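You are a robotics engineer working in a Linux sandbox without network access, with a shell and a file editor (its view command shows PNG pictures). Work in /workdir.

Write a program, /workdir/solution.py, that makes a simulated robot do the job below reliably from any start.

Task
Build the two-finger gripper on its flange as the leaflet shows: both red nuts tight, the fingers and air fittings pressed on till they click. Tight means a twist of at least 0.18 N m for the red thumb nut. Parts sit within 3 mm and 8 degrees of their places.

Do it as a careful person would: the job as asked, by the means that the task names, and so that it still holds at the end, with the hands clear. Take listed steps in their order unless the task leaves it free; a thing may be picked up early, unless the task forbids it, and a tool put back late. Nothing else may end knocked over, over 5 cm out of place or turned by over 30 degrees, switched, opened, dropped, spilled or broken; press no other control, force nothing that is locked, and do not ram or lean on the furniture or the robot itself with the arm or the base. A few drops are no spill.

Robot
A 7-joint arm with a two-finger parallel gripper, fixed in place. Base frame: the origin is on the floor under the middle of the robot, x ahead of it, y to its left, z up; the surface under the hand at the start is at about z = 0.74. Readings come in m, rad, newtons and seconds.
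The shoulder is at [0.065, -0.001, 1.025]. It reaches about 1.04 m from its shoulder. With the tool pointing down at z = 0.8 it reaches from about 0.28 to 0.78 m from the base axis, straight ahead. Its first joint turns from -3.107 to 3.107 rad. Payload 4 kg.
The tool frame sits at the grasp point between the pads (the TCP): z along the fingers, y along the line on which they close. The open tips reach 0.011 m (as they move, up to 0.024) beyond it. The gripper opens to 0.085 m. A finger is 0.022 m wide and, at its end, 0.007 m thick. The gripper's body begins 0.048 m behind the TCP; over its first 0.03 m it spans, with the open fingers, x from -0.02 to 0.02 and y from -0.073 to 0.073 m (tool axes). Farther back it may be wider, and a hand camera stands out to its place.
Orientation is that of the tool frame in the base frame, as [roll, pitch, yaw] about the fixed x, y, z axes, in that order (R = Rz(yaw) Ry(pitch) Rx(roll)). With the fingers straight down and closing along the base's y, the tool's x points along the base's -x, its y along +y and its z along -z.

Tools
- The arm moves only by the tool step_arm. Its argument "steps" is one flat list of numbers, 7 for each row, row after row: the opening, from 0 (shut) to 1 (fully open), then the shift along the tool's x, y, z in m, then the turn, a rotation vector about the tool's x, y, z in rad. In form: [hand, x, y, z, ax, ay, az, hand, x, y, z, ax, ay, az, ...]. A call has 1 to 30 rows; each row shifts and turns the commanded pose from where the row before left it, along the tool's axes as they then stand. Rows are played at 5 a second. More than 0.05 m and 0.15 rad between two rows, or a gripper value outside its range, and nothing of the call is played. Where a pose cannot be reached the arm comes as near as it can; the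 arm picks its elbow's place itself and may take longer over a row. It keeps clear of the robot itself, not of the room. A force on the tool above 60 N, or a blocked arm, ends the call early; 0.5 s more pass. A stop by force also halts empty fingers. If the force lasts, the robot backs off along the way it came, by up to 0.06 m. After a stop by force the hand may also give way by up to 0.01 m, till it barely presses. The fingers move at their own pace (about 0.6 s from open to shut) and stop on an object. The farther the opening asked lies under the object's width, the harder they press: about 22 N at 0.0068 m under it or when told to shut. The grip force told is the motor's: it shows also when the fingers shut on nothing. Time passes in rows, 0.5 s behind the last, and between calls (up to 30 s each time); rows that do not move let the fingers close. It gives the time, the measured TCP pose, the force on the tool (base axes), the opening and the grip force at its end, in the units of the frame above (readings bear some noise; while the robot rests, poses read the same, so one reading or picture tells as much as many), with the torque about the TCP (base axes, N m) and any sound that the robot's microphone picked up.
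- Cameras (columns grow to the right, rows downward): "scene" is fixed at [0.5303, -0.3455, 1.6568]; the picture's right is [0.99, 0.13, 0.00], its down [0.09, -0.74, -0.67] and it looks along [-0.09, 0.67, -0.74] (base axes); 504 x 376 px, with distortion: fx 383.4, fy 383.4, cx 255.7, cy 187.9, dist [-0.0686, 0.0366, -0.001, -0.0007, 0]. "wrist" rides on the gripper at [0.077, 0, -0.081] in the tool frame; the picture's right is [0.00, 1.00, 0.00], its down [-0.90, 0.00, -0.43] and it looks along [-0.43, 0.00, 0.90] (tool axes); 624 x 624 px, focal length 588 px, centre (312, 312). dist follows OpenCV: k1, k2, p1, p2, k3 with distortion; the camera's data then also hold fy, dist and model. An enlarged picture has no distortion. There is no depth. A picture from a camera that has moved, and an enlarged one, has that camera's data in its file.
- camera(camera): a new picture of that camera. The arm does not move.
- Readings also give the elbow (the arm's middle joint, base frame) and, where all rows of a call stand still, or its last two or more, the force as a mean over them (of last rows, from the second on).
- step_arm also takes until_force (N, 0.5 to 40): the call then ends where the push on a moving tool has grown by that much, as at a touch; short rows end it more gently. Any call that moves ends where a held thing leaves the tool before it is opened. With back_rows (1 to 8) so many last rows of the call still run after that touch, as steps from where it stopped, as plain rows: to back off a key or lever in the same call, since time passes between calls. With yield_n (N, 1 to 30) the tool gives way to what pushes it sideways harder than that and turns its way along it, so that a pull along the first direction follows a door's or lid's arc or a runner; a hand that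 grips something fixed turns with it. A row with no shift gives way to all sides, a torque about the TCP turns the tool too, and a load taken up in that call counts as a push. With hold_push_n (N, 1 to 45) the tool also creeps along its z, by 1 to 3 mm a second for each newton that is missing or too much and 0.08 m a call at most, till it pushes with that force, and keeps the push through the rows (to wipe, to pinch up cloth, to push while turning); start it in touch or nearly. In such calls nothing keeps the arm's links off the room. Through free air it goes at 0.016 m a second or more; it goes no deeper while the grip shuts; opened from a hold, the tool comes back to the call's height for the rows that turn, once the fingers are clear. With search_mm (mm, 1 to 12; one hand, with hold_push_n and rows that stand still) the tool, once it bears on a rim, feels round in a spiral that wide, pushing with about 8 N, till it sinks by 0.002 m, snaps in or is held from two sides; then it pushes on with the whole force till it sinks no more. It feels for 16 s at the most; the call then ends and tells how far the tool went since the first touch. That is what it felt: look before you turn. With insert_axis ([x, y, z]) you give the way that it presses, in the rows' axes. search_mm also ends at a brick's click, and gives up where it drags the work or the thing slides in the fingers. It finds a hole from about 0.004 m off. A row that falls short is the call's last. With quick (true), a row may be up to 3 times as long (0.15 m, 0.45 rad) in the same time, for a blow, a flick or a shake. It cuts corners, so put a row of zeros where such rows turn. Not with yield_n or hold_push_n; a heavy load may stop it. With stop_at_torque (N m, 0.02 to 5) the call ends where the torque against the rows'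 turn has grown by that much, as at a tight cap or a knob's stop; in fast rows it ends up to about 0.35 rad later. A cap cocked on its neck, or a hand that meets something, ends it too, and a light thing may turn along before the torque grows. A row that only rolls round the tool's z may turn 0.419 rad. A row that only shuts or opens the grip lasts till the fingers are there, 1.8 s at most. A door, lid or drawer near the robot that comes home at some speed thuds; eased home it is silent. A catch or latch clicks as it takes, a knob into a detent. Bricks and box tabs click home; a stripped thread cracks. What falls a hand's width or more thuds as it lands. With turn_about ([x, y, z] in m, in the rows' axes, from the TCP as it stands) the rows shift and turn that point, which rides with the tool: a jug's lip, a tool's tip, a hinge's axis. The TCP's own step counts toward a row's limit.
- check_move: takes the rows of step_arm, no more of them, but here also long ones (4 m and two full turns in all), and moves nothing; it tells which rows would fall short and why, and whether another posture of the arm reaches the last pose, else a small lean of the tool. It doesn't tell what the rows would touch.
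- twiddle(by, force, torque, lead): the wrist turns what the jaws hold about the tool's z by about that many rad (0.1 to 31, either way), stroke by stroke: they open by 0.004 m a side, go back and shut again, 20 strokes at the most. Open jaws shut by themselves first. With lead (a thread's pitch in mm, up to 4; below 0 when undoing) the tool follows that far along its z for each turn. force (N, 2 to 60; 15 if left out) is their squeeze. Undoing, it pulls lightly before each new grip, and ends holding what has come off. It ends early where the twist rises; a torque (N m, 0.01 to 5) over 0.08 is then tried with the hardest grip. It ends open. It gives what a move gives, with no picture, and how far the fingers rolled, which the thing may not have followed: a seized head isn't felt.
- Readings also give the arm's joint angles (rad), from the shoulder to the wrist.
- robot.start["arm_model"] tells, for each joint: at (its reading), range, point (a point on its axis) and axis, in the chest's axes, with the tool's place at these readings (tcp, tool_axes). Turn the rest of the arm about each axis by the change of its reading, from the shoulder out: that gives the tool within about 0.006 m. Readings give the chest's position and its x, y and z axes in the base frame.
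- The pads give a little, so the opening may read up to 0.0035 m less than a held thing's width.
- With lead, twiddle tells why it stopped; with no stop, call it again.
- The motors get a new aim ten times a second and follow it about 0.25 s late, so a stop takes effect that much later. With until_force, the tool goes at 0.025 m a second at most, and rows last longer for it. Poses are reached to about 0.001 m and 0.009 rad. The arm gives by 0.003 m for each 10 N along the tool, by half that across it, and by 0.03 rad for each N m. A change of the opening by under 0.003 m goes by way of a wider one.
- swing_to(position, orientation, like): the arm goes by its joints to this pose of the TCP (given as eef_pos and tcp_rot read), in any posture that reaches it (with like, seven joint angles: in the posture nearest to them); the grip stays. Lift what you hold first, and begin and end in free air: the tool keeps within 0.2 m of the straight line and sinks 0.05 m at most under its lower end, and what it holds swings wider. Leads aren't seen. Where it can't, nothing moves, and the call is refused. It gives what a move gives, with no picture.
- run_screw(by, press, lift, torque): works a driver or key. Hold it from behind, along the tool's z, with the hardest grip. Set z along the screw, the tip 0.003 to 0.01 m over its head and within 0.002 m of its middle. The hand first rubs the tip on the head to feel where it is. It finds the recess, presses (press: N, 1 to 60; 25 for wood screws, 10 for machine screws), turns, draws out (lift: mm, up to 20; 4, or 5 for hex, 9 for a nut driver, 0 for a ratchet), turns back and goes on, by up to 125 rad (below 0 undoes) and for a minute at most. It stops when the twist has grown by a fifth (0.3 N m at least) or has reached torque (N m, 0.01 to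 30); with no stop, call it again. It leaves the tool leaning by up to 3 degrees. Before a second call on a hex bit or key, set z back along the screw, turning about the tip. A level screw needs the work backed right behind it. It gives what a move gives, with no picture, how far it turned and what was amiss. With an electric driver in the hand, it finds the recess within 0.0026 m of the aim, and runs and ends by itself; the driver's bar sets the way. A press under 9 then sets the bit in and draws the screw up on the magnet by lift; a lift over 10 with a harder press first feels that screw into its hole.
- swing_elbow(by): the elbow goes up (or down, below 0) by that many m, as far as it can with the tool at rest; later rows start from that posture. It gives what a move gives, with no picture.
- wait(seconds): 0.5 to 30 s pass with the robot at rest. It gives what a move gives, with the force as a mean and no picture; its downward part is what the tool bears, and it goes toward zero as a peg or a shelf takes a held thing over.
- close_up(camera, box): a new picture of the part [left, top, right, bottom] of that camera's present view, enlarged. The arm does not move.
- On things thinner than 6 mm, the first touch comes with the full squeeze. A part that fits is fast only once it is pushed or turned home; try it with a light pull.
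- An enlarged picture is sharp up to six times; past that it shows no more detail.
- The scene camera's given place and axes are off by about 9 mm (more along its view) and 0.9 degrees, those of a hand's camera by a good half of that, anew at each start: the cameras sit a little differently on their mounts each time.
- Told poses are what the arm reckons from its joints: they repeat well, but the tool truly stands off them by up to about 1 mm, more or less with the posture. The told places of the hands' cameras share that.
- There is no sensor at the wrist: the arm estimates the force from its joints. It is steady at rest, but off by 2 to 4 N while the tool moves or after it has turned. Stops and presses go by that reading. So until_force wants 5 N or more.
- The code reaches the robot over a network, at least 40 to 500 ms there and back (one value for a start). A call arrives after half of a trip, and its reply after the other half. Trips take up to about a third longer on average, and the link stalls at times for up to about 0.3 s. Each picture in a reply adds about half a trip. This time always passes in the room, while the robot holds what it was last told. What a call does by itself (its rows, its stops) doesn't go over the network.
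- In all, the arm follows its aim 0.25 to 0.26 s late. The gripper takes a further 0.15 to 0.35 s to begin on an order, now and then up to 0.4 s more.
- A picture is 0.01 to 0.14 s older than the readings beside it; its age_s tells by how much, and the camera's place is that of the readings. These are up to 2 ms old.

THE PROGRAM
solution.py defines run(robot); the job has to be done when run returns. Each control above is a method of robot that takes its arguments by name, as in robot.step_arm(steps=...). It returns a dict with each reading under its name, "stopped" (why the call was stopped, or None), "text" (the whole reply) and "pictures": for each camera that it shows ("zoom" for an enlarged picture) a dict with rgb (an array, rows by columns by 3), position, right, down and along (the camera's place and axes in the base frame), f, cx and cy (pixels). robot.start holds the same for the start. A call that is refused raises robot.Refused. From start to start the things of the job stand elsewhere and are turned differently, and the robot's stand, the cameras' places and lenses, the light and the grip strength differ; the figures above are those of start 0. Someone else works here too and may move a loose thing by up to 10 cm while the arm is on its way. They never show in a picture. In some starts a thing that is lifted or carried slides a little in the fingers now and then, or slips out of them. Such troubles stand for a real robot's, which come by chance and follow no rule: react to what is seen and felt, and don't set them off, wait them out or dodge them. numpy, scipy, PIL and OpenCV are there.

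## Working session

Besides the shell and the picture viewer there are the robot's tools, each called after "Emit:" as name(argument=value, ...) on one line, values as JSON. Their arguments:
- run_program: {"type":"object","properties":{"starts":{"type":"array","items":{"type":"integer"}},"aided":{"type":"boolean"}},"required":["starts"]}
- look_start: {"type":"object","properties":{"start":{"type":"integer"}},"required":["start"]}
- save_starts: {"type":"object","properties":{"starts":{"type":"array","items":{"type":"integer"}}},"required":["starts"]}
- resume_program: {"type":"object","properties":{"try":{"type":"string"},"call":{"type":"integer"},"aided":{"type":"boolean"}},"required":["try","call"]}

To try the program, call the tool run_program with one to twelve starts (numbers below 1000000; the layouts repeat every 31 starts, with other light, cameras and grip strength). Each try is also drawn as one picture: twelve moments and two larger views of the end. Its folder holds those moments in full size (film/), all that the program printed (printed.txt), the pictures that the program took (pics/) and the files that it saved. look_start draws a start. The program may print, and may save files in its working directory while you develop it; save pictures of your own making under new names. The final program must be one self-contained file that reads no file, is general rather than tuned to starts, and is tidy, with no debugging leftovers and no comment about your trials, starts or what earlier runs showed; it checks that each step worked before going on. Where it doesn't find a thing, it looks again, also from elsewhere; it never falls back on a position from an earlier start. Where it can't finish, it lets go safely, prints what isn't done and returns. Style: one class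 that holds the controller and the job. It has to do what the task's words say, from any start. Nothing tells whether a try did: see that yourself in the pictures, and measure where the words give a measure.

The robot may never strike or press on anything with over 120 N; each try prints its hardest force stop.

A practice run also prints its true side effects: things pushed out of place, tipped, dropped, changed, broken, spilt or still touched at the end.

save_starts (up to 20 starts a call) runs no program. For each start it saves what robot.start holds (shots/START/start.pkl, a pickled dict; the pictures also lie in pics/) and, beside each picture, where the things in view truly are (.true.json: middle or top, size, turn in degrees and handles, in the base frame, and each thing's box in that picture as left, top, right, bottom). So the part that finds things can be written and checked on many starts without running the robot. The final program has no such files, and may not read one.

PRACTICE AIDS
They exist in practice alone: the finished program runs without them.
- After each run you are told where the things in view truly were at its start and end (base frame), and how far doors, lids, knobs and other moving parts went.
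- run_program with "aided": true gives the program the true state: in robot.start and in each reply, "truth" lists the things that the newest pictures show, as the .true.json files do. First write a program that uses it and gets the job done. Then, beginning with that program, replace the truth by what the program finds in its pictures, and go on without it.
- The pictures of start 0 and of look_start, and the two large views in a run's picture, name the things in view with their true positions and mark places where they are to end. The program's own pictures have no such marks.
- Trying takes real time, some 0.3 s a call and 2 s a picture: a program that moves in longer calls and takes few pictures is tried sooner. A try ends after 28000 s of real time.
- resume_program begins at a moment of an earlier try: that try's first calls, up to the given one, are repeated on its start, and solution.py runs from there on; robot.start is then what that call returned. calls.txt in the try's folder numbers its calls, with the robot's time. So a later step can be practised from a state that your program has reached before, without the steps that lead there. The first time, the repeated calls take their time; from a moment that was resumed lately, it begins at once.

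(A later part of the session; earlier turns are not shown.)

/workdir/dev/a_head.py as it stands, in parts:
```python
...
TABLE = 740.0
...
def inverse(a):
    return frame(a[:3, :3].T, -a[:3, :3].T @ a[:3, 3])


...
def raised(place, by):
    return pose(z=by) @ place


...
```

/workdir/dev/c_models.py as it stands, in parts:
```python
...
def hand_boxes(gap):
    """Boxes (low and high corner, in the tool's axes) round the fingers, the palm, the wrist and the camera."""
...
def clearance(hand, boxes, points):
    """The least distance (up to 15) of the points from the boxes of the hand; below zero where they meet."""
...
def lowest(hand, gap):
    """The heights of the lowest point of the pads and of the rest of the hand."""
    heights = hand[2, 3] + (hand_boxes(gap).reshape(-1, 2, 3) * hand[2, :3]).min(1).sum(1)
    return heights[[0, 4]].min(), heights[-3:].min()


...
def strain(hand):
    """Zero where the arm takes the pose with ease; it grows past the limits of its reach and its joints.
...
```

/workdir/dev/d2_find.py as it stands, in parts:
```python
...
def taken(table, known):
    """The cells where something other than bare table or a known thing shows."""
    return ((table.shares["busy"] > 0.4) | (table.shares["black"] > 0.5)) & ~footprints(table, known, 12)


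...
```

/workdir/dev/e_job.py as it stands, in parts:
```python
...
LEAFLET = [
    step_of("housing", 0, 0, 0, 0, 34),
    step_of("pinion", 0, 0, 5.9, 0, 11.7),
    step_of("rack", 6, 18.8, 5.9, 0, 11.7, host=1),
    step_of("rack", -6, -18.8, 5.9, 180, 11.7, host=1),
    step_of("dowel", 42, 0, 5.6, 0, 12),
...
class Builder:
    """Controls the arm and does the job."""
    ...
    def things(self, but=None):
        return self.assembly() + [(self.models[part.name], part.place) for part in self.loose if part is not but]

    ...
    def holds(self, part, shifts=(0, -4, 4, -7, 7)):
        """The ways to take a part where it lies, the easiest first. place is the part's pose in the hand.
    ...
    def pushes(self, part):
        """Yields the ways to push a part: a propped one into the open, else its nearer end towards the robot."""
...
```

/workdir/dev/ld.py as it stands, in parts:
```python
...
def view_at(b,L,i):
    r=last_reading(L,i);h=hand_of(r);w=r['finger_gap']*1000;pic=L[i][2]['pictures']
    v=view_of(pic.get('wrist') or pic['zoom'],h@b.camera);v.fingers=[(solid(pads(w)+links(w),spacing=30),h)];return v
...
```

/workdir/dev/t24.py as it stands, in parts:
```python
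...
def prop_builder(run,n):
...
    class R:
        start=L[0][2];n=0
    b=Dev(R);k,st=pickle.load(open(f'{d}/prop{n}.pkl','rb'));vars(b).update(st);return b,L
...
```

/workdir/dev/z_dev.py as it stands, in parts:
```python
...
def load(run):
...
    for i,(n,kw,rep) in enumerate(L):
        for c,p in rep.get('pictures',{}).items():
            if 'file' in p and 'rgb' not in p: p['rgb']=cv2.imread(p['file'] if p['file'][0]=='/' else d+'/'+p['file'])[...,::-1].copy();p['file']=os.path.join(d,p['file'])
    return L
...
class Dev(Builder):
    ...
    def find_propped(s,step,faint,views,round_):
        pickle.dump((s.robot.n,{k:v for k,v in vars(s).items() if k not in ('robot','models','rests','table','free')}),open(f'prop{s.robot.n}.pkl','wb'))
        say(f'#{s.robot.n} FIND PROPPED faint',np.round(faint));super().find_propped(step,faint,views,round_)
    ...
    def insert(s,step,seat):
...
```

```bash
cd /workdir/dev; cat a_head.py c_models.py; cat /tmp/w/t.py; cat t24.py; cat z_drop2.py
```

```text
"""Builds the two-finger gripper on its flange, in the order of the leaflet.

Every thing is a small solid model whose edges are fitted to pictures of the
wrist camera. Lengths are in mm, angles in rad, poses are 4 x 4 matrices.
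"""
from contextlib import suppress
from itertools import product, takewhile
from types import SimpleNamespace as Record

import cv2
import numpy as np
from scipy import ndimage
from scipy.spatial import ConvexHull
from scipy.spatial.transform import Rotation

DEG = np.pi / 180
UP = np.array([0.0, 0.0, 1.0])
TABLE = 740.0


# ------------------------------------------------------------------ poses

def pose(x=0.0, y=0.0, z=0.0, yaw=0.0):
    c, s = np.cos(yaw), np.sin(yaw)
    return np.array([[c, -s, 0, x], [s, c, 0, y], [0, 0, 1, z], [0, 0, 0, 1.0]])


def frame(axes, origin=(0, 0, 0)):
    out = np.eye(4)
    out[:3, :3], out[:3, 3] = axes, origin
    return out


def turn(vector):
    return frame(Rotation.from_rotvec(vector).as_matrix())


def turn_between(a, b):
    """The rotation vector that takes pose a to pose b, in the axes both are given in."""
    return Rotation.from_matrix(b[:3, :3] @ a[:3, :3].T).as_rotvec()


def angle_between(a, b):
    return np.linalg.norm(turn_between(a, b))


def inverse(a):
    return frame(a[:3, :3].T, -a[:3, :3].T @ a[:3, 3])


def apply(a, points):
    return np.asarray(points, float) @ a[:3, :3].T + a[:3, 3]


def yaw_of(a):
    return np.arctan2(a[1, 0], a[0, 0])


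def wrap(angle, period=2 * np.pi):
    return (angle + period / 2) % period - period / 2


def unit(v):
    return v / np.maximum(np.linalg.norm(v, axis=-1, keepdims=True), 1e-9)


def raised(place, by):
    return pose(z=by) @ place


def blend(a, b, share):
    return frame(turn(share * turn_between(a, b))[:3, :3] @ a[:3, :3], a[:3, 3] + share * (b[:3, 3] - a[:3, 3]))


def turned_about(place, point, vector):
    return pose(*point) @ turn(vector) @ pose(*-np.asarray(point)) @ place


def azimuth(point):
    return np.arctan2(point[1], point[0])




# ------------------------------------------------------ the things and the hand

HALF_TURN = pose(yaw=np.pi)
DOWN = frame(np.diag([-1.0, 1.0, -1.0]))
SHOULDER = np.array([60.0, 0.0, 1025.0])


def twice(pieces):
    """The pieces and their copies half a turn round."""
    return pieces + [(apply(HALF_TURN, low), apply(HALF_TURN, high), colour) for low, high, colour in pieces]


def shapes():
    """The pieces of each thing. It stands on z = 0, but the flange has its top face there."""
    flange = prism(plate(-99.65, 99.65, -65.8, 45.6), -16, -1, "grey")
    flange += twice(prism(disc(6, 68), -1, 18.3, "black") + prism(disc(6, 68), 18.3, 34, "steel", head=1))
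    for x, y in (-90, -56), (90, -56), (-90, 36), (90, 36):
        flange += prism(disc(9, x, y), -1, 0.3, "black")
    block = prism(plate(-100, 100, -22, 22), 0, 13.3, "brass")
    for x, bore in zip(range(-80, 81, 40), (12.7, 8.6, 8.6, 10.7, 10.7)):
        block += prism(disc(bore, x), 3, 13.3)
    housing = (prism(plate(-80, 80, -29, 29, 6), 0, 17.6, "steel") + prism(plate(-48, 48, -56, -20, 5), 0, 17.6, "steel")
               + twice(prism(disc(10.45, 42), 5.6, 17.6) + prism(disc(6.65, 68), 0, 17.6)
                       + prism(plate(-34.5, 46.5, 9.85, 23.45), 5.9, 17.6))
               + prism(disc(8.55, 34, -43), 6, 17.6) + prism(disc(8.55, -34, -43), 6, 17.6)
               + prism(disc(12.7, 0, -43), 5.6, 17.6) + prism(disc(29.3), 5.9, 17.6)
               + prism(disc(7), 3, 16.9, "steel", head=1.3))
    tooth = np.array([(9, -1.38), (11.17, -1.56), (13.55, -0.53), (13.55, 0.53), (11.17, 1.56), (9, 1.38)])
    pinion = prism(disc(18.9), 0, 11.24, "brass")
    for k in range(12):
        pinion += prism(tooth, 0, 11.24, "brass", at=pose(yaw=k * 30 * DEG))
    tooth = np.array([(-0.71, -8.2), (0.71, -8.2), (2.5, -4.22), (-2.5, -4.22)])
    rack = (prism(plate(-30, 30, -4.22, 4.22), 0, 11.2, "steel")
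            + prism(plate(11, 29, -4, 4), 11.2, 20.5, "steel", head=0.8)
            + prism(plate(14, 26, -3, 3), 20.5, 29.5, "steel", head=1.2))
    for k in range(8):
        rack += prism(tooth, 0, 11.2, "steel", at=pose(0.29 + (k - 3.5) * 2 * np.pi))
    return {
        "flange": flange,
        "block": block,
        "housing": housing,
        "pinion": pinion + prism(disc(7.9), 0, 11.24),
        "rack": rack,
        "dowel": prism(disc(10), 0, 19.55, "black", foot=1.2, head=1.2),
        "cover": prism(plate(-80, 80, -29, 29, 6), 0, 7.5, "blue") + twice(
            prism(disc(10.67, 42), 0, 7.5) + prism(disc(6.75, 68), 0, 7.5) + prism(plate(6, 46, 14.1, 23.5), 0, 7.5)),
        "nut": prism(disc(11.9), 0, 4.8, "red") + prism(disc(25.6), 4.8, 14.8, "red") + prism(disc(6.7), 0, 14.8),
        "finger": prism(plate(-9.94, 9.94, -8.2, 26.8, 2), 0, 10, "black") + prism(plate(-6.4, 6.4, 15.4, 22.2), 0, 10)
        + prism(plate(-7.92, 7.92, -7.92, 7.92, 0.8), 10, 37.3, "black")
        + prism(plate(-5, 5, -5, 5), 37.3, 49, "black", head=1.2),
        "tip": prism(plate(-10, 10, -10, 10, 2), 0, 17.9, "orange") + prism(plate(-5.4, 5.4, -5.4, 5.4), 0, 12),
        "fitting": prism(disc(7.9), 0, 7.9, "brass", foot=0.8) + prism(disc(16.06, sides=6), 7.9, 17, "brass")
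        + prism(disc(12.5), 17, 25.2, "brass") + prism(disc(13.1), 25.2, 28.9, "blue") + prism(disc(4.4), 25.2, 28.9),
        "sensor": prism(disc(12), 0, 22, "steel", foot=1.5) + prism(disc(13.25), 22, 34, "green", head=1.5),
    }


def tip_reach(gap):
    """How far the fingertips stand out beyond the TCP at an opening."""
    return np.sqrt(57.5 ** 2 - (gap / 2 - 5.5) ** 2) - 33


def pads(gap):
    tip, upright = tip_reach(gap), turn([np.pi / 2, 0, 0])
    outline = np.vstack([plate(-11, 11, tip - 30, tip, 5)[:12], [(-11, tip - 37.5), (11, tip - 37.5)]])
    return twice(prism(outline, gap / 2, gap / 2 + 1.55, "black", at=upright)
                 + prism(outline, gap / 2 + 1.55, gap / 2 + 6.6, "grey", at=upright))


def links(gap):
    tip = tip_reach(gap)
    return twice(prism(plate(-7, 7, gap / 2 + 6.5, gap / 2 + 14), tip - 38, tip - 6, "black")
                 + prism(plate(-19.5, 19.5, gap / 2 + 1, gap / 2 + 35), tip - 80, tip - 40, "black"))


def hand_boxes(gap):
    """Boxes (low and high corner, in the tool's axes) round the fingers, the palm, the wrist and the camera."""
    tip, side = tip_reach(gap), gap / 2
    finger = np.array([(-11, side, tip - 38, 11, side + 6.6, tip), (-7, side, tip - 10, 7, side + 10.3, tip - 5.7),
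                       (-7, side, tip - 40, 7, side + 14, tip - 10), (-20, side, tip - 80, 20, side + 35, tip - 40)])
    return np.vstack([finger, finger[:, [0, 4, 2, 3, 1, 5]] * [1, -1, 1, 1, -1, 1], (-20, -70, -78, 20, 70, -48),
                      (-46, -65, -350, 46, 65, -78), (40, -32, -140, 105, 32, -62)])


def clearance(hand, boxes, points):
    """The least distance (up to 15) of the points from the boxes of the hand; below zero where they meet."""
    local, least = apply(inverse(hand), points), 15.0
    local = local[((local > boxes[:, :3].min(0) - 15) & (local < boxes[:, 3:].max(0) + 15)).all(1)]
    for box in boxes:
        outside = np.maximum(box[:3] - local, local - box[3:]).max(1)
        least = min(least, outside.min(initial=least))
    return least


def lowest(hand, gap):
    """The heights of the lowest point of the pads and of the rest of the hand."""
    heights = hand[2, 3] + (hand_boxes(gap).reshape(-1, 2, 3) * hand[2, :3]).min(1).sum(1)
    return heights[[0, 4]].min(), heights[-3:].min()


def attitude(hand):
    """The hand's lean from straight down (a rotation vector) and its roll from 'camera outward'."""
    lean = unit(np.cross(-UP, hand[:3, 2])) * np.arccos(np.clip(-hand[2, 2], -1, 1))
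    return lean, wrap(yaw_of(turn(-lean) @ hand @ DOWN) + np.pi - azimuth(hand[:3, 3]) - 20 * DEG) + 20 * DEG


def hand_at(position, lean=(0, 0, 0), roll=0.0):
    return pose(*position) @ turn(lean) @ pose(yaw=roll - np.pi + azimuth(position)) @ DOWN


def leaning_out(position, angle):
    return hand_at(position, angle * np.cross(unit(np.r_[position[:2], 0]), UP))


def wrist_of(hand):
    """Where the wrist is, as seen from the shoulder."""
    return apply(hand, (0, 0, -310)) - SHOULDER


def strain(hand):
    """Zero where the arm takes the pose with ease; it grows past the limits of its reach and its joints.

    The wrist always stays bent downwards, since it could flip over on its way through straight.
    """
    wrist = wrist_of(hand)
    stretch, level, roll = np.linalg.norm(wrist), np.hypot(*wrist[:2]), attitude(hand)[1] / DEG
    slope = np.arctan2(level, wrist[2]) + np.arccos(np.clip((stretch ** 2 + 314 ** 2 - 421 ** 2) / (628 * stretch), -1, 1))
    bent = inverse(pose(yaw=azimuth(wrist)) @ turn((0, slope, 0))) @ hand
    twist = wrap(np.arctan2(bent[2, 1], bent[2, 0]) - roll * DEG) / DEG + roll
    return max(0, stretch - 726, 260 - level, azimuth(wrist) / DEG - 105, max(roll, twist) - 175, -135 - min(roll, twist),
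               np.arccos(bent[2, 2]) / DEG - 105, 8 - np.arcsin(bent[0, 2]) / DEG)


def path_between(start, goal, stride):
    """Poses on the straight line to the goal, a row apart, rolling the way that the wrist allows."""
    (lean0, roll0), (lean1, roll1) = attitude(start), attitude(goal)
    if angle_between(start, goal) < 0.5:
        roll1 = roll0 + wrap(roll1 - roll0)
    shift = goal[:3, 3] - start[:3, 3]
    count = max(1, int(np.ceil(np.linalg.norm(shift) / stride - 1e-6)), int(abs(roll1 - roll0) / 0.15))
    while True:
        path = [hand_at(start[:3, 3] + t * shift, lean0 + t * (lean1 - lean0), roll0 + t * (roll1 - roll0))
                for t in np.linspace(0, 1, count + 1)]
        if all(angle_between(a, b) < 0.14 for a, b in zip(path, path[1:])):
            return path[1:]
        count += 1
import sys; sys.path.insert(0,'/workdir/dev')
from t24 import *
ims=[]
for run,p,n,name in (('032_start40',594,612,'fitting'),('032_start69',92,110,'housing'),('030_start6',651,672,'finger')):
    b,L=prop_builder(run,p)
    b.table=pickle.load(open(f'/workdir/runs/{run}/table.pkl','rb'));b.free=b.table.top&~taken(b.table,b.things())
    close=[view_at(b,L,i) for i in [i for i in range(p+1,n) if L[i][0]=='camera'][:3]]
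    conf=[view_at(b,L,i) for i in [i for i in range(n+1) if L[i][0]=='camera'][-3:]]
    seq=[close]+[conf]*9;b.look_round=lambda *a:seq.pop(0)
    Builder.find_propped(b,LEAFLET[len(b.built)],[],close,1)
    part=b.loose[-1];print(part.name,part.propped,np.round((inverse(b.base)@part.place),2)[:3])
    t=time.process_time();P=sorted(b.pushes(part),key=lambda q:q.cost);print(len(P),time.process_time()-t)
    for q in P[:3]: b.pushed(part,q);print(open('dev.txt').read().splitlines()[-1])
    v=conf[0];v.fingers=[]
    m=solid(pads(0),spacing=1)
    ims.append(draw(v,[(b.models[name],part.place)]+[(m,pose(*k*P[0].way)@P[0].hand) for k in (0,60)] if P else []))
sheet(ims,3)
import sys; sys.path.insert(0,'/workdir/dev')
from ld import *
def prop_builder(run,n):
    L=load(run);d=sorted(glob.glob(f'/workdir/runs/{run}*'))[0]
    class R:
        start=L[0][2];n=0
    b=Dev(R);k,st=pickle.load(open(f'{d}/prop{n}.pkl','rb'));vars(b).update(st);return b,L
if __name__=='__main__':
    import re
    ims=[]
    for run,lab in (('030_start13','1018'),('030_start13','1093'),('030_start13','493'),('030_start1','330'),('030_start1','806'),('030_start2','314')):
        ims.append(cv2.imread(glob.glob(f'/workdir/runs/{run}/o{lab}_confirm*.jpg')[0])[...,::-1])
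    sheet(ims,3,size=500)
ATTEMPTS=4
def DROPS(k,rng):
    if k==0:
        ks=[*rng.choice([1,2,3,4,5,7,8,9,10,11,12,13,14,15],4,replace=False),rng.choice([0,6,6])]
        DROPS.plan={int(j):str(rng.choice(['assembly','assembly','carry'])) for j in ks}
        print({k:str(v) for k,v in sorted(DROPS.plan.items())})
    return DROPS.plan.get(k)
```

```bash
mkdir -p /tmp/w; cd /tmp/w; cat > t2.py <<'EOF'
import sys; sys.path.insert(0,'/workdir/dev')
from t24 import *
import pickle
out={}
for run,p,n,name in (('032_start40',594,612,'fitting'),('032_start69',92,110,'housing'),('030_start6',651,672,'finger')):
    b,L=prop_builder(run,p)
    b.table=pickle.load(open(f'/workdir/runs/{run}/table.pkl','rb'));b.free=b.table.top&~taken(b.table,b.things())
    close=[view_at(b,L,i) for i in [i for i in range(p+1,n) if L[i][0]=='camera'][:3]]
    conf=[view_at(b,L,i) for i in [i for i in range(n+1) if L[i][0]=='camera'][-3:]]
    seq=[close]+[conf]*9;b.look_round=lambda *a:seq.pop(0)
    Builder.find_propped(b,LEAFLET[len(b.built)],[],close,1)
    part=b.loose[-1];print(part.name,part.propped,np.round((inverse(b.base)@part.place),2)[:3], np.round(b.base[:3],2))
    out[run]=(p,n,b.base,part.place,name)
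pickle.dump(out,open('cases.pkl','wb'))
EOF
time python t2.py; cat /workdir/dev/ld.py; cat /workdir/dev/z_dev.py
```

```text
fitting True [[  0.     0.97  -0.23  66.11]
 [ -0.02  -0.23  -0.97 -35.21]
 [ -1.     0.01   0.02   5.68]] [[  0.71   0.71  -0.01 471.81]
 [ -0.71   0.71  -0.01 330.22]
 [ -0.     0.01   1.   756.58]]
housing True [[  1.     0.02   0.   -19.81]
 [ -0.02   0.95   0.3   67.3 ]
 [  0.    -0.3    0.95  -6.91]] [[  0.71   0.71   0.   400.22]
 [ -0.71   0.71  -0.   400.75]
 [ -0.     0.     1.   756.62]]
finger True [[  0.02  -0.77   0.63 -27.62]
 [ -0.8   -0.39  -0.45 -21.87]
 [  0.6   -0.5   -0.63  49.77]] [[  0.71   0.71  -0.   365.89]
 [ -0.71   0.71  -0.   365.07]
 [  0.     0.     1.   756.8 ]]
import numpy as np,json,glob,pickle,os,sys
for f in ('a_head','b_solid','c_models','d_vision','d2_find','e_job','z_dev'): exec(open(f'/workdir/dev/{f}.py').read())
np.set_printoptions(suppress=True,linewidth=200,precision=2)
def sheet(ims,cols=3,out='/tmp/m.png',size=None):
    if size: ims=[cv2.resize(i,(size,size),interpolation=cv2.INTER_AREA) for i in ims]
    ims=list(ims)+[np.zeros_like(ims[0])]*(-len(ims)%cols)
    cv2.imwrite(out,np.vstack([np.hstack(ims[i:i+cols]) for i in range(0,len(ims),cols)])[...,::-1])
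def load_old(run):
    d=sorted(glob.glob(f'/workdir/runs/{run}*'))[0];L=pickle.load(open(d+'/log.pkl','rb'))
    fs=sorted(glob.glob(f'{d}/pics/*.png'),key=lambda f:int(os.path.basename(f).split('_')[0]))
    ps=[p for n,kw,rep in L[1:] for c,p in rep.get('pictures',{}).items()]
    for p,f in zip(ps[::-1],fs[::-1]): p['rgb']=cv2.imread(f)[...,::-1].copy()
    return L
def hand_of(l): return frame(Rotation.from_euler('xyz',l['tcp_rot']).as_matrix(),np.array(l['eef_pos'])*1000)
def last_reading(L,i):
    while 'eef_pos' not in L[i][2]: i-=1
    return L[i][2]
def aims(L):
    a=hand_of(L[0][2]);out=[a]
    for n,kw,rep in L[1:]:
        if n=='step_arm':
            for r in np.reshape(kw['steps'],(-1,7)): a=a@pose(*r[1:4]*1000)@turn(r[4:])
            if rep['stopped']: a=hand_of(rep)
        out.append(a)
    return out
class Replay:
    class Refused(Exception): pass
    def __init__(s,L,n=0): s.L=L;s.n=n;s.start=L[0][2]
    def __getattr__(s,name):
        def call(**kw):
            s.n+=1
            assert s.L[s.n][0]==name,(s.n,s.L[s.n][0],name)
            return s.L[s.n][2]
        return call
def survey_of(run):
    L=load(run);dev=L[0][2]['dev'];V=[]
    for i,(n,kw,rep) in enumerate(L):
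        if n=='camera': V.append(view_of(rep['pictures']['wrist'],hand_of(last_reading(L,i))@dev['camera']))
    s=int(run.split('start')[1])%31
    T=[true_part(t) for t in json.load(open(f'/workdir/shots/{s}/pics/000_scene.true.json'))['things']]
    return V,dev,T
def builder_at(run,k):
    L=load(run);d=sorted(glob.glob(f'/workdir/runs/{run}*'))[0]
    class R:
        start=L[0][2];n=0
    b=Dev(R);n,st=pickle.load(open(f'{d}/state{k:02d}.pkl','rb'));vars(b).update(st)
    if os.path.exists(f'{d}/table.pkl'): b.table=pickle.load(open(f'{d}/table.pkl','rb'))
    return b,L
def view_at(b,L,i):
    r=last_reading(L,i);h=hand_of(r);w=r['finger_gap']*1000;pic=L[i][2]['pictures']
    v=view_of(pic.get('wrist') or pic['zoom'],h@b.camera);v.fingers=[(solid(pads(w)+links(w),spacing=30),h)];return v
def survey_views(b,L,end,count=10):
    I=[i for i in range(end+1) if L[i][0]=='camera'][-count:]
    return [view_at(b,L,i) for i in I]


import pickle, time
TRUE = {'parts block':('block',(0,0),0),'gripper housing':('housing',(0,-13.5),0),'brass pinion':('pinion',(0,0),0),'gripper cover':('cover',(0,0),0),'toothed rack':('rack',(0,-2),0),'dowel pin':('dowel',(0,0),0),'finger tip':('tip',(0,0),0),'jaw sensor':('sensor',(0,0),0),'snap-on finger':('finger',(0,9.5),0),'red thumb nut':('nut',(0,0),0),'air fitting':('fitting',(0,0),30)}
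def true_part(t):
    n,c,a=TRUE[t['name']]
    return Record(name=n,place=pose(t['centre'][0]*1000,t['centre'][1]*1000,740,t['yaw']*DEG)@pose(-c[0],-c[1],0,a*DEG))
import glob,os
def load(run):
    d=sorted(glob.glob(f'/workdir/runs/{run}*'))[0];L=pickle.load(open(d+'/log.pkl','rb'))
    for i,(n,kw,rep) in enumerate(L):
        for c,p in rep.get('pictures',{}).items():
            if 'file' in p and 'rgb' not in p: p['rgb']=cv2.imread(p['file'] if p['file'][0]=='/' else d+'/'+p['file'])[...,::-1].copy();p['file']=os.path.join(d,p['file'])
    return L
class Tap:
    def __init__(s,robot,resume=None):
        s.r=robot;s.Refused=robot.Refused if robot else KeyError;s.n=0
        s.old=load(resume[0])[:resume[1]+1] if resume else []
        s.start=s.old[0][2] if resume else robot.start
        s.log=[('start',{},s.start)]
    def __getattr__(s,name):
        def call(**kw):
            if s.n+1<len(s.old):
                if name=='step_arm' and s.old[s.n+1][0]!=name: return [r for _,_,r in s.old[:s.n+1] if 'eef_pos' in r][-1]
                while name!='step_arm' and s.old[s.n+1][0]=='step_arm' and s.n+2<len(s.old): s.n+=1;s.log.append(s.old[s.n])
            s.n+=1
            if s.n<len(s.old):
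                assert s.old[s.n][0]==name,(s.n,name,s.old[s.n][0])
                rep=s.old[s.n][2]
                if isinstance(rep.get('refused'),str): s.log.append(s.old[s.n]);raise s.Refused(rep['refused'])
            else:
                try: rep=getattr(s.r,name)(**kw)
                except s.Refused as e:
                    s.log.append((name,kw,{'refused':str(e)}));raise
                for c,p in rep.get('pictures',{}).items():
                    p['file']=f'p{s.n:03d}.png';cv2.imwrite(p['file'],np.ascontiguousarray(np.asarray(p['rgb'])[...,::-1]))
            s.log.append((name,kw,{k:({c:{a:b for a,b in p.items() if a!='rgb'} for c,p in v.items()} if k=='pictures' else v) for k,v in rep.items()}))
            return rep
        return call
def draw(view,items,gamma=0.7):
    im=(255*(view.rgb/255)**gamma).astype('u1').copy()
    for i,(m,T) in enumerate(items):
        p,_=seen_edges(m,T,view,[],most=600)
        for u in project(view,apply(T,p)):
            if 0<=u[0]<im.shape[1]-1 and 0<=u[1]<im.shape[0]-1: cv2.circle(im,(int(u[0]*16),int(u[1]*16)),12,(255,0,255),-1,cv2.LINE_AA,4)
    return im

import traceback
def say(*a):
    with open('dev.txt','a') as f: print(*a,file=f)
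class Dev(Builder):
    def note(s,label,result,model,views,prior,axes=np.eye(3)):
        d=(apply(result.place,model.middle)-apply(prior,model.middle))@axes
        say(f'#{s.robot.n} {label}: score {result.score:.2f} n {getattr(result,"count",0)} d',np.round(d,2),np.round(turn_between(prior,result.place)@axes/DEG,1))
        if label!='base' and 'guess' not in label or result.score<0.6: cv2.imwrite(f'o{s.robot.n:03d}_{label.split("[")[0].replace(" ","_")}.jpg',draw(views[-1],[(model,result.place)])[...,::-1])
    def read(s,reply):
        super().read(reply)
        if reply.get('heard') or (reply.get('stopped') and 'as was asked' not in reply['stopped']):
            say(f'#{s.robot.n}   t {reply["t"]} heard {reply.get("heard")} stop {reply.get("stopped")} gap {s.width:.1f} at',np.round(s.hand[:3,3]),'F',reply['ft_force'])
    def planned(s,part,plan):
        if not plan: return say(f'#{s.robot.n} PLAN {part.name} none',np.round(part.place[:3,3]))
        h=part.place@inverse(plan.hold.place);e=(s.base@plan.seat if plan.seat is not None else plan.place)@inverse(plan.hold.place)
        say(f'#{s.robot.n} PLAN {part.name} t {s.reply["t"]} at',np.round(part.place[:3,3]),f'up {part.place[2,2]:.2f} cost {plan.hold.cost:.1f}/{plan.cost:.1f} gap {plan.hold.gap} pt {plan.hold.point} lean {np.arccos(min(1,-h[2,2]))/DEG:.0f}/{np.arccos(min(1,-e[2,2]))/DEG:.0f} roll {attitude(h)[1]/DEG:.0f}/{attitude(e)[1]/DEG:.0f}','PARK' if plan.seat is None else '')
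    def pushed(s,part,push):
        say(f'#{s.robot.n} PUSH {part.name}',np.round(part.place[:3,3]),push and (round(push.cost,1),np.round(push.hand[:3,3]),'way',np.round(push.way@s.base[:3,:3],2),'lean',round(np.arccos(min(1,-push.hand[2,2]))/DEG)))
    def inserted(s,step,target,aside,height):
        say(f'#{s.robot.n} INSERT {step.name} aside {aside} height {height:.2f} clicked {s.fast} shift',np.round(target[:2,3]-step.seat[:2,3],2),'off',np.round((inverse(s.base@target)@s.hand@s.held.place)[:2,3],2),'F',s.reply['ft_force'])
        if not isinstance(aside,str) and height>PARTS[step.name].drop+2 and not (step.name=='nut' and height<7.7): print(f'miss {step.name} {height:.1f}',end='; ')
    def seen(s,name,r): s.scores=getattr(s,'scores',[])+[round(float(r.score),2)]
    def survey(s,round_=0):
        s.scores=[];t=time.process_time();super().survey(round_)
        say(f'#{s.robot.n} SURVEY',round_,f'cpu {time.process_time()-t:.0f}',' '.join(f'{p.name}({p.place[0,3]:.0f},{p.place[1,3]:.0f}'+(f' up{p.place[2,2]:.1f}' if p.place[2,2]<0.99 else '')+(f' PROPPED z{p.place[2,3]:.0f}' if p.propped else '')+f'){sc}' for p,sc in zip(s.loose,s.scores+[''])))
    def find_propped(s,step,faint,views,round_):
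        pickle.dump((s.robot.n,{k:v for k,v in vars(s).items() if k not in ('robot','models','rests','table','free')}),open(f'prop{s.robot.n}.pkl','wb'))
        say(f'#{s.robot.n} FIND PROPPED faint',np.round(faint));super().find_propped(step,faint,views,round_)
    def calibrate(s,view):
        ok=super().calibrate(view);say('CAL',ok,np.round(s.camera[:3,3],2));return ok
    def pick(s,part,hold):
        super().pick(part,hold);say(f'#{s.robot.n} picked gap {s.width:.1f} force {s.reply["finger_force"]}')
    def recover(s):
        pickle.dump(s.robot.log,open('log.pkl','wb'));say(f'#{s.robot.n} RECOVER');super().recover()
    def do(s,number):
        st={k:v for k,v in vars(s).items() if k not in ('robot','models','rests','table')}
        pickle.dump((s.robot.n,st),open(f'state{len(s.built):02d}.pkl','wb'))
        if not os.path.exists('table.pkl'): pickle.dump(s.table,open('table.pkl','wb'))
        try: super().do(number)
        except RuntimeError:
            if not SKIP: raise
            say('GIVE UP',number);print('GIVE UP',number);raise
    def tighten(s,seat):
        if STUD and not s.__dict__.get('studded'):
            s.studded=True;s.read(s.robot.twiddle(by=STUD,force=15,torque=0.25,lead=1.0));s.aim,s.gap=s.hand,s.width;s.held=None
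            say(f'#{s.robot.n} FORCED STUD');raise RuntimeError('forced stud')
        super().tighten(seat)
    def insert(s,step,seat):
        k=len(s.built);rng=s.__dict__.setdefault('rng',np.random.default_rng(int(s.base[0,3]*1000)));done=s.__dict__.setdefault('dropped',set())
        if k not in done and DROPS:
            done.add(k);mode=DROPS(k,rng)
            if mode=='table':
                s.move(raised(s.aim,50));s.move(s.aim@turn([rng.uniform(-15,15)*DEG,rng.uniform(10,50)*DEG*(1 if (s.aim@turn([0,.3,0]))[2,0]>(s.aim@turn([0,-.3,0]))[2,0] else -1),0]))
            if mode=='carry':
                goal=s.hand_for(seat,max(step.entry+12,60-seat[2,3],(110-seat[2,3])*(k>9)));s.move(raised(s.aim,max(45,goal[2,3]-s.aim[2,3])));s.spare_elbow(goal)
                path=path_between(s.aim,raised(goal,s.aim[2,3]-goal[2,3]),30);cut=int(rng.integers(1,len(path)+1));rows=[]
                for i,(a,c) in enumerate(zip([s.aim]+path,path)):
                    d=inverse(a)@c;rows+=[(s.width+12)/85*(i>=cut-1),*d[:3,3]/1000,*turn_between(np.eye(4),d)]
                s.gap=s.width+12;s.held=None;s.read(s.robot.step_arm(steps=[float(v) for v in rows[:210]]));s.aim=s.hand
            if mode=='assembly':
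                s.travel(s.hand_for(pose(rng.uniform(-40,40),rng.uniform(-40,30))@seat,max(step.entry+12,45-seat[2,3],(95-seat[2,3])*(k>9))))
            if mode:
                say(f'#{s.robot.n} FORCED DROP',step.name,mode,np.round(s.hand[:3,3]));s.held=None;s.grip(s.width+12);s.robot.wait(seconds=2);raise RuntimeError('forced drop '+mode)
        return super().insert(step,seat)
RESUME=None;DROPS=None;SKIP=False;STUD=0
def run(robot):
    np.set_printoptions(suppress=True,linewidth=200,legacy='1.25')
    robot=Tap(robot)
    if RESUME: robot.start=pickle.load(open('/workdir/shots/0/start.pkl','rb'))
    b=Dev(robot)
    try:
        if RESUME:
            d=glob.glob(f'/workdir/runs/{RESUME[0]}*')[0]
            n,st=pickle.load(open(f'{d}/state{RESUME[1]:02d}.pkl','rb'));vars(b).update(st);b.table=pickle.load(open(f'{d}/table.pkl','rb'));robot.n=n
            for k in range(RESUME[1],RESUME[2]): b.do(k)
        else: b.run()
    except Exception: traceback.print_exc()
    finally:
        pickle.dump(robot.log,open('log.pkl','wb'));print('END t',b.reply['t'],'calls',robot.n,'built',len(b.built))
real	2m17.442s
user	2m50.668s
sys	0m0.552s
```

```bash
cd /tmp/w; cat > t3.py <<'EOF'
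import sys; sys.path.insert(0,'/workdir/dev')
from t24 import *
C=pickle.load(open('cases.pkl','rb'))
def case(run):
    p,n,base,place,name=C[run]
    b,L=prop_builder(run,p)
    b.table=pickle.load(open(f'/workdir/runs/{run}/table.pkl','rb'));b.free=b.table.top&~taken(b.table,b.things())
    b.base=base;part=Record(name=name,place=place,propped=True);b.loose.append(part)
    return b,L,part,n
if __name__=='__main__':
  from collections import Counter
  for run in C:
    b,L,part,n=case(run)
    cnt=Counter()
    orig=b.awkward
    def aw(hand,gap,points):
        pad, rest = lowest(hand, gap)
        why='ok'
        if hand[2,2]>-0.45: why='flat'
        elif pad<TABLE-7 or rest<TABLE+5: why='low'
        elif strain(hand) or strain(raised(hand,60)): why='strain'
        elif clearance(hand,hand_boxes(gap),points)<=-0.5: why='room'
        cnt[len(points),why]+=1
        return orig(hand,gap,points)
    b.awkward=aw
    P=list(b.pushes(part));print(run,len(P),cnt, np.hypot(*part.place[:2,3]))
    cnt.clear();H=b.holds(part);print(len(H),cnt)
EOF
time python t3.py; cat /workdir/dev/b_solid.py; cat /workdir/dev/d2_find.py
```

```text
032_start40 0 Counter({(11261, 'strain'): 1830, (10959, 'room'): 363, (11261, 'room'): 342, (11261, 'ok'): 158, (10959, 'ok'): 111}) 557.2406253550308
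0 Counter({(11026, 'room'): 144, (11026, 'strain'): 96, (11026, 'low'): 24})
032_start69 0 Counter({(9567, 'strain'): 1287, (9567, 'room'): 757, (7475, 'room'): 108, (9567, 'ok'): 36}) 634.0024026954192
0 Counter({(7254, 'room'): 136, (7254, 'low'): 4})
030_start6 150 Counter({(11478, 'strain'): 1420, (11084, 'ok'): 592, (11478, 'ok'): 268, (11478, 'room'): 182, (11084, 'room'): 117, (11084, 'strain'): 95}) 495.57242817446644
2 Counter({(11125, 'room'): 132, (11125, 'strain'): 110, (11125, 'flat'): 48, (11125, 'ok'): 14})
# ----------------------------------------------------------- solid models

def disc(diameter, x=0.0, y=0.0, sides=32):
    a = np.arange(sides) * 2 * np.pi / sides
    radius = diameter / 2 * (1 + 3.3 / sides ** 2 if sides > 6 else 1)
    return np.c_[x + radius * np.cos(a), y + radius * np.sin(a)]


def plate(x0, x1, y0, y1, radius=0.0):
    corners = [(x1 - radius, y1 - radius), (x0 + radius, y1 - radius),
               (x0 + radius, y0 + radius), (x1 - radius, y0 + radius)]
    if not radius:
        return np.array(corners, float)
    arc = np.linspace(0, np.pi / 2, 6)
    return np.vstack([np.c_[x + radius * np.cos(arc + i * np.pi / 2), y + radius * np.sin(arc + i * np.pi / 2)]
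                      for i, (x, y) in enumerate(corners)])


def inset(outline, by):
    side = unit(np.roll(outline, -1, 0) - outline)[:, ::-1] * [-1, 1]
    before = np.roll(side, 1, 0)
    return outline + by * (side + before) / (1 + (side * before).sum(1, keepdims=True))


def prism(outline, z0, z1, colour=None, foot=0.0, head=0.0, at=np.eye(4)):
    """Convex pieces over an outline, chamfered by foot and head. Without a colour it is a cavity."""
    levels = [(foot, z0)] * bool(foot) + [(0, z0 + foot), (0, z1 - head)] + [(head, z1)] * bool(head)
    rings = [apply(at, np.c_[inset(outline, by), np.full(len(outline), z)]) for by, z in levels]
    return [(low, high, colour) for low, high in zip(rings, rings[1:])]


def solid(pieces, spacing=0.7):
    """Prepares pieces (later ones override earlier ones) for ray casting, and samples their edges."""
    planes, first, edges = [], [], []
    for low, high, _ in pieces:
        low_next, high_next = np.roll(low, -1, 0), np.roll(high, -1, 0)
        sides = unit(np.cross(low_next - low, high - low))
        axis = unit(np.cross(low[1] - low[0], low[2] - low[1]))
        first.append(sum(map(len, planes)))
        normals = np.vstack([sides, axis, -axis])
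        planes.append(np.c_[normals, (normals * np.vstack([low, high[0], low[0]])).sum(1)])
        edges += [np.stack([low, low_next, sides, sides], 1), np.stack([high, high_next, sides, sides], 1),
                  np.stack([low, high, sides, np.roll(sides, 1, 0)], 1)]
        edges[-3][:, 3], edges[-2][:, 3] = -axis, axis
    edges = np.vstack(edges)
    corners = np.vstack([np.vstack(p[:2]) for p in pieces if p[2]])
    model = Record(planes=np.vstack(planes).astype("f4"), first=np.array(first),
                   colours=np.array([p[2] or "" for p in pieces] + [""]),
                   hull=corners[ConvexHull(corners).vertices], middle=(corners.min(0) + corners.max(0)) / 2)
    model.radius = np.linalg.norm(model.hull - model.middle, axis=1).max()
    length = np.linalg.norm(edges[:, 1] - edges[:, 0], axis=1)
    count = np.ceil(length / spacing).astype(int)
    which = np.repeat(np.arange(len(edges)), count)
    share = np.concatenate([(np.arange(n) + 0.5) / n for n in count])
    start, end, face_a, face_b = edges[which].transpose(1, 0, 2)
    points, along = start + share[:, None] * (end - start), unit(end - start)
    smooth = (face_a * face_b).sum(1) > 0.9

    # An edge is real unless the material all round it is flat and of one colour.
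    a = (np.arange(12) + 0.5) * np.pi / 6
    across = np.cross(along, face_a)
    circle = points[:, None] + 0.08 * (np.cos(a)[:, None] * face_a[:, None] + np.sin(a)[:, None] * across[:, None])
    around = np.vstack([colour_at(model, part) for part in np.array_split(circle, len(circle) // 500 + 1)])
    filled = (around != "").sum(1)
    changes = (around != np.roll(around, 1, 1)).sum(1)
    real = (filled > 0) & (filled < 12) & ((filled != 6) | (changes > 2) | smooth)
    keep = np.random.default_rng(0).permutation(np.flatnonzero(real & ~smooth))
    model.sharp = Record(points=points[keep], along=along[keep])
    keep = np.random.default_rng(0).permutation(np.flatnonzero(real & smooth))
    model.round = Record(points=points[keep], along=along[keep], face_a=face_a[keep], face_b=face_b[keep])
    (x0, y0, _), (x1, y1, _) = corners.min(0), corners.max(0)
    rays = unit(np.mgrid[x0:x1:6 * spacing, y0:y1:6 * spacing, -2000:-1999].reshape(3, -1).T)
    tops = 2000 * UP + rays * np.minimum(cast(model, pose(), 2000 * UP, rays)[0], 1e4)[:, None]
    scatter = np.random.default_rng(0).uniform(corners.min(0), corners.max(0), (5000, 3))
    model.inner = scatter[colour_at(model, scatter) != ""]
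    model.dots = np.vstack([model.sharp.points[::4], model.round.points[::12], tops[tops[:, 2] > -100]])
    return model


def last_piece(inside):
    """The index of the last true entry along the last axis, or -1."""
    return (inside * np.arange(1, inside.shape[-1] + 1, dtype="i1")).max(-1) - 1


def colour_at(model, points):
    height = points.astype("f4") @ model.planes[:, :3].T - model.planes[:, 3]
    return model.colours[last_piece(np.maximum.reduceat(height, model.first, axis=-1) < 0)]


def cast(model, place, eye, rays):
    """Distance and colour of the first material that unit rays from eye meet."""
    eye, rays = apply(inverse(place), eye), rays @ place[:3, :3]
    distance, colour = np.full(len(rays), np.inf), np.full(len(rays), "", model.colours.dtype)
    near = np.flatnonzero(np.linalg.norm(np.cross(rays, model.middle - eye), axis=1) < model.radius)
    if len(near):
        slope = rays[near].astype("f4") @ model.planes[:, :3].T + np.float32(1e-9)
        reach = (model.planes[:, 3] - model.planes[:, :3] @ eye.astype("f4")) / slope
        enter = np.maximum.reduceat(np.where(slope < 0, reach, 0), model.first, axis=1)
        leave = np.minimum.reduceat(np.where(slope > 0, reach, 1e6), model.first, axis=1)
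        material = model.colours != ""
        trial = np.where(material[:-1], enter, leave) + 0.01
        piece = last_piece((enter[:, None] < trial[..., None]) & (trial[..., None] < leave[:, None]))
        trial[~material[piece]] = np.inf
        rows, best = np.arange(len(near)), trial.argmin(1)
        distance[near] = trial[rows, best]
        colour[near] = np.where(np.isfinite(distance[near]), model.colours[piece[rows, best]], "")
    return distance, colour




# ---------------------------------------------------------- finding things

HUES = {"red": (-20, 11), "orange": (11, 29), "brass": (29, 62), "green": (85, 175), "blue": (195, 245)}
ROUND = 15  # the period, in degrees, that is given to a round part
CELL = 2.0
CHART_CORNER = np.array([-540.0, -320.0])


def brush(size):
    return cv2.getStructuringElement(cv2.MORPH_ELLIPSE, (int(size) | 1, int(size) | 1))


def morph(mask, how, size):
    return cv2.morphologyEx(mask.astype("u1"), how, brush(size)) > 0


def shades(view):
    """Masks of each colour, with the table as white, of what has sharp edges (busy) and of the fingers."""
    if "shades" not in view.cache:
        image, soft = blurred(view, 1.2), blurred(view, 3.0)
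        pixels = image[::4, ::4].reshape(-1, 3)
        white = np.median(pixels[pixels.min(1) > 0.7 * np.percentile(pixels.min(1), 90)], 0)
        hue, saturation, value = cv2.split(cv2.cvtColor(image / white, cv2.COLOR_RGB2HSV))
        hue, vivid = (hue + 60) % 360 - 60, (saturation > 0.22) & (value > 0.3)
        masks = {name: vivid & (low <= hue) & (hue < high) for name, (low, high) in HUES.items()}
        masks.update(black=~vivid & (value < 0.38), steel=~vivid & (value > 0.33), grey=~vivid & (value < 0.7))
        masks["sharp"] = np.abs(image - soft).max(2) > 2.5 + 0.012 * soft.max(2)
        masks["busy"] = morph(morph(masks["sharp"], cv2.MORPH_DILATE, 3), cv2.MORPH_CLOSE, 27)
        coarse = np.stack(np.meshgrid(np.arange(0, hue.shape[1], 4), np.arange(0, hue.shape[0], 4)), -1)
        hit = np.zeros(coarse.shape[:2], bool)
        for body, at in view.fingers:
            hit |= cast(body, at, view.camera[:3, 3], rays_of(view, coarse).reshape(-1, 3))[1].reshape(hit.shape) != ""
        masks["fingers"] = cv2.resize(morph(hit, cv2.MORPH_DILATE, 7).astype("u1"), hue.shape[::-1]) > 0
        view.cache["shades"] = masks
    return view.cache["shades"]


def lookup(mask, pixels):
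    column, row = np.moveaxis(np.clip(pixels + 0.5, 0, np.array(mask.shape[::-1]) - 1).astype(int), -1, 0)
    return mask[row, column]


def shows(view, points):
    pixels = project(view, points)
    return within(view, pixels) & ~lookup(shades(view)["fingers"], pixels)


def spot_flange(view):
    """Where a dark oblong of the flange's size lies on light ground: how clearly, and its rough pose."""
    x, y = np.mgrid[-400:1000:4.0, -900:900:4.0]
    pixels = project(view, np.stack([x, y, np.full_like(x, TABLE + 16)], -1))
    grey, shown = sample(view.rgb, pixels).mean(2), within(view, pixels)
    light = np.where(shown, np.clip(4 * grey / np.percentile(grey[shown], 85) - 2, 0, 1), 0.5).astype("f4")
    u, v = np.mgrid[-35:36, -35:36] * 4.0
    found = []
    for yaw in np.arange(0, 180, 4) * DEG:
        outside = np.maximum(np.abs(u * np.cos(yaw) + v * np.sin(yaw)) - 100, np.abs(v * np.cos(yaw) - u * np.sin(yaw)) - 56)
        inner, ring = outside < -4, (outside > 10) & (outside < 30)
        contrast = cv2.filter2D(light, -1, ring / ring.sum() - inner / inner.sum())
        found.append((contrast.max(), x.flat[contrast.argmax()], y.flat[contrast.argmax()], yaw))
    contrast, x, y, yaw = max(found)
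    faces_robot = np.sin(azimuth((x, y)) - yaw) > 0
    return contrast, pose(x, y, TABLE + 16, yaw if faces_robot else yaw - np.pi) @ pose(y=10)


def chart(views, base):
    """A map of the table round the flange: for each cell, the share of the views with each shade there."""
    x, y = np.mgrid[CHART_CORNER[0]:700:CELL, CHART_CORNER[1]:380:CELL]
    cells = apply(base, np.stack([x, y, np.full_like(x, TABLE + 10 - base[2, 3])], -1))
    seen, sums = np.zeros(x.shape), {}
    for view in views:
        pixels, shown, masks = project(view, cells), shows(view, cells), dict(shades(view))
        masks["steel"] = morph(masks["steel"], cv2.MORPH_ERODE, 13) & masks["busy"]
        seen += shown
        for name, mask in masks.items():
            sums[name] = sums.get(name, 0) + (shown & lookup(mask, pixels))
    shares = {name: (total / np.maximum(seen, 1)).astype("f4") for name, total in sums.items()}
    light = morph((seen > 0) & (shares["grey"] < 0.5), cv2.MORPH_OPEN, 10 / CELL)
    labels = ndimage.label(light)[0]
    rim = cv2.convexHull(cv2.findNonZero((labels == np.bincount(labels[light], minlength=1).argmax()).astype("u1")))
    top = (cv2.fillConvexPoly(np.zeros(x.shape, "u1"), rim, 1) > 0) & (seen > 0)
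    return Record(cells=cells, top=top, base=base, behind=y > 0, shares={name: shares[name] * top for name in shares})


def footprints(table, things, margin):
    """The cells of the chart that lie within margin of the things."""
    mask = np.zeros(table.top.shape, "u1")
    for model, place in things:
        corners = (apply(inverse(table.base) @ place, model.hull)[:, :2] - CHART_CORNER) / CELL
        cv2.fillConvexPoly(mask, cv2.convexHull(np.round(corners[:, ::-1]).astype("i4")), 1)
    return morph(mask, cv2.MORPH_DILATE, 2 * margin / CELL)


def taken(table, known):
    """The cells where something other than bare table or a known thing shows."""
    return ((table.shares["busy"] > 0.4) | (table.shares["black"] > 0.5)) & ~footprints(table, known, 12)


def bulky(table, known):
    """The cells of unknown things that are bigger than any part."""
    return morph(morph(taken(table, known), cv2.MORPH_CLOSE, 14 / CELL), cv2.MORPH_OPEN, 50 / CELL)


def furniture(table, known):
    """Points on the bulky things behind the work: the leaflet, which leans back, and the valves."""
    big = morph(bulky(table, known) & table.behind, cv2.MORPH_OPEN, 40 / CELL)
    labels, count = ndimage.label(big | cv2.morphologyEx(big.astype("u1"), cv2.MORPH_CLOSE, np.ones((45, 1))) & table.top)
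    points = [np.zeros((0, 3))]
    for label in range(1, count + 1):
        rows, columns = np.nonzero(labels == label)
        if np.ptp(rows) * CELL > 300:
            x = np.unique(rows)[20:-20]
            foot = np.polyfit(x, [columns[rows == r].min() for r in x], 1)
            x, z = (a.ravel() for a in np.mgrid[rows.min():rows.max():4, 0:270:8.0])
            corner = np.c_[x, np.polyval(foot, x) + z * np.tan(30 * DEG) / CELL] * CELL + CHART_CORNER
            points.append(apply(table.base, np.c_[corner, z + TABLE - table.base[2, 3]]))
        else:
            cells = table.cells[::4, ::4][morph(labels == label, cv2.MORPH_DILATE, 80 / CELL)[::4, ::4]]
            points += [cells + z * UP for z in range(0, 130, 20)]
    return np.vstack(points)


def colour_match(model, place, view, others=()):
    """How well the view has the model's colours inside its outline, and has them not just outside."""
    corners, eye = project(view, apply(place, model.hull)), view.camera[:3, 3]
    low, high = corners.min(0), corners.max(0)
    pixels = np.stack(np.meshgrid(*np.linspace(low - (high - low) / 6, high + (high - low) / 6, 36).T), -1)
    rays = rays_of(view, pixels).reshape(-1, 3)
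    distance, colour = (a.reshape(36, 36) for a in cast(model, place, eye, rays))
    usable = within(view, pixels) & ~lookup(shades(view)["fingers"], pixels)
    for body, at in others:
        usable &= cast(body, at, eye, rays)[0].reshape(36, 36) >= np.minimum(distance, 1e6) - 1
    inside = ndimage.binary_erosion(colour != "") & usable
    outside = ~ndimage.binary_dilation(colour != "", iterations=2) & usable
    right, spilt = np.zeros((2, 36, 36), bool)
    for name in set(colour[inside]):
        there = lookup(shades(view)[name], pixels)
        right |= there & (colour == name)
        spilt |= there & (name != "steel")
    return (right & inside).sum() / max(inside.sum(), 1) * (1 - (spilt & outside).sum() / max(outside.sum(), 1))


def lying(model, down):
    """The pose in which a model touches z = 0 with one of its directions down and its middle over the origin."""
    turned = frame(Rotation.align_vectors([-UP], [down])[0].as_matrix())
    return pose(*-apply(turned, model.middle)[:2], -apply(turned, model.hull)[:, 2].min()) @ turned


def distinct(downs, period):
    """The directions, less those that are near an earlier one once the part's symmetry is allowed for."""
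    kept = np.zeros((0, 3))
    for down in downs:
        if all((kept @ apply(pose(yaw=yaw * DEG), down) < 0.95).all() for yaw in range(0, 360, period)):
            kept = np.vstack([kept, down])
    return kept


def is_reversible(model):
    """Whether a part is the same upside down."""
    flipped = turned_about(pose(), model.middle, (np.pi, 0, 0))
    return (colour_at(model, model.inner) == colour_at(model, apply(flipped, model.inner))).mean() > 0.95


def resting_poses(model, period):
    """The ways in which a part can come to lie on level ground. The first is upright."""
    weight, faces = model.inner.mean(0), ConvexHull(model.hull).equations
    heights = -faces[:, :3] @ weight - faces[:, 3]
    feet = weight + heights[:, None] * faces[:, :3]
    steady = ((feet @ faces[:, :3].T + faces[:, 3]).max(1) < 0.02) & (heights < 2.5 * heights.min())
    steady &= faces[:, 2] < (0.9 if is_reversible(model) else 2)
    downs = [-UP, *faces[steady, :3][np.argsort(heights[steady])]]
    if period == ROUND:
        downs = [np.array([np.hypot(x, y), 0, z]) for x, y, z in downs]
    return [lying(model, down) for down in distinct(downs, period)]


def all_round(spot, rest, period, step):
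    """A resting pose on the spot, at every turn that makes a difference."""
    return [pose(*spot, yaw * DEG) @ rest for yaw in range(0, period if abs(rest[2, 2]) > 0.99 else 360, step)]


def on_table(model, place):
    return raised(place, TABLE - apply(place, model.hull)[:, 2].min())


def best_of(results):
    return max(results, key=lambda result: result.score)


def likeliest(results, bias=lambda result: 1):
    """Of the fits that score about as well as the best, the one that accounts for the most edges."""
    best = best_of(results)
    return max((result for result in results if result.score > max(0.55, best.score - 0.2)), default=best,
               key=lambda result: (result.score - 0.45) * result.count * bias(result))


def overlap(model, place, others):
    """The share of a thing's material that would lie within the table or the others."""
    points = apply(place, model.inner[:150])
    sunk = points[:, 2] < TABLE - 1
    for body, at in others:
        if np.linalg.norm(apply(at, body.middle) - points.mean(0)) < body.radius + model.radius:
            sunk |= colour_at(body, apply(inverse(at), points)) != ""
    return sunk.mean()


def recognise(model, places, views, reach, others=(), propped=False):
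    """The best fit, by edges and colours, of a thing that lies within reach of one of the poses.

    The height and tilt of a propped thing are not known; else they are those of the poses.
    """
    middle, corners = apply(places[0], model.middle), apply(places[0], model.hull)
    views = sorted((view for view in views if shows(view, middle)), key=lambda view: np.linalg.norm(
        project(view, middle) - view.centre) - 600 * shows(view, corners).mean())[:3]
    spread = (4, 4, 5, 12 * DEG, 12 * DEG, 8 * DEG) if propped else (4, 4, 0.05, 0.05 * DEG, 0.05 * DEG, 6 * DEG)
    found = [Record(place=places[0], score=0.0)]
    grain, keep = max(1, model.radius / 30), max(3, min(12, len(places) // 40))
    for place in search(model, places, views[0], reach, grain, others, keep=keep) if views else []:
        result = fit(model, place, views, others, max(2 + 2 * propped, model.radius / 12), spread, most=150)
        result.score *= np.mean([colour_match(model, result.place, view, others) for view in views])
        result.score *= max(shows(view, apply(result.place, model.hull)).mean() for view in views) ** 0.5
        result.score *= min(1, result.count / 40) * np.clip(1.2 - 2 * overlap(model, result.place, others), 0, 1)
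        found.append(result)
    return likeliest(found) if propped else best_of(found)


def likely_spots(table, colours, radius, known, most):
    """The points of the chart where a patch of the colours and about the radius lies, alone or against a bulky thing."""
    share = sum(table.shares[name] for name in colours) * ~footprints(table, known, 5)
    size, big, spots = radius / 3 / CELL, bulky(table, known) & (radius < 50), []
    for patches in share, share * ~big:
        heat = cv2.GaussianBlur(patches, (0, 0), size) - 0.9 * cv2.GaussianBlur(patches, (0, 0), 2.5 * size)
        peaks = (heat == ndimage.maximum_filter(heat, int(4 * size) | 1)) & (heat > 0.02)
        peaks &= ~morph(big, cv2.MORPH_ERODE, 14 / CELL)
        spots += [spot for spot in table.cells[peaks][np.argsort(-heat[peaks])][:most]
                  if all(np.linalg.norm(spot - other) > 5 for other in spots)]
    return spots


def outlines(view, things):
    """The mask of the pixels where the view shows edges of the things."""
    mask = np.zeros(view.rgb.shape[:2], bool)
    for model, place in things:
        edges = apply(place, seen_edges(model, place, view, most=1500)[0])
        mask[tuple(np.round(project(view, edges)).astype(int).T[::-1])] = True
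    return mask


def odd_spots(table, near, views, known, radius):
    """The points over the near cells, best first, where the views have edges that the known things do not explain."""
    grid = table.cells[near] + np.arange(0, 65, 8)[:, None, None] * UP
    total, count = np.zeros((2, *grid.shape[:2]))
    for view in views:
        odd = shades(view)["sharp"] & ~morph(outlines(view, known), cv2.MORPH_DILATE, 9)
        scale = view.f / (view.camera[2, 3] - TABLE)
        density = cv2.GaussianBlur(odd.astype("f4"), (0, 0), scale * min(radius, 20) / 2)
        shown = shows(view, grid)
        total += shown * np.sqrt(lookup(density, project(view, grid)))
        count += shown
    heat = np.zeros((len(grid), *near.shape), "f4")
    heat[:, near] = total / (count + 0.3)
    peaks = ((heat == ndimage.maximum_filter(heat, (11, 15, 15))) & (heat > 0))[:, near]
    return grid[peaks][np.argsort(-heat[:, near][peaks])]
real	0m24.696s
user	0m25.965s
sys	0m0.419s
```

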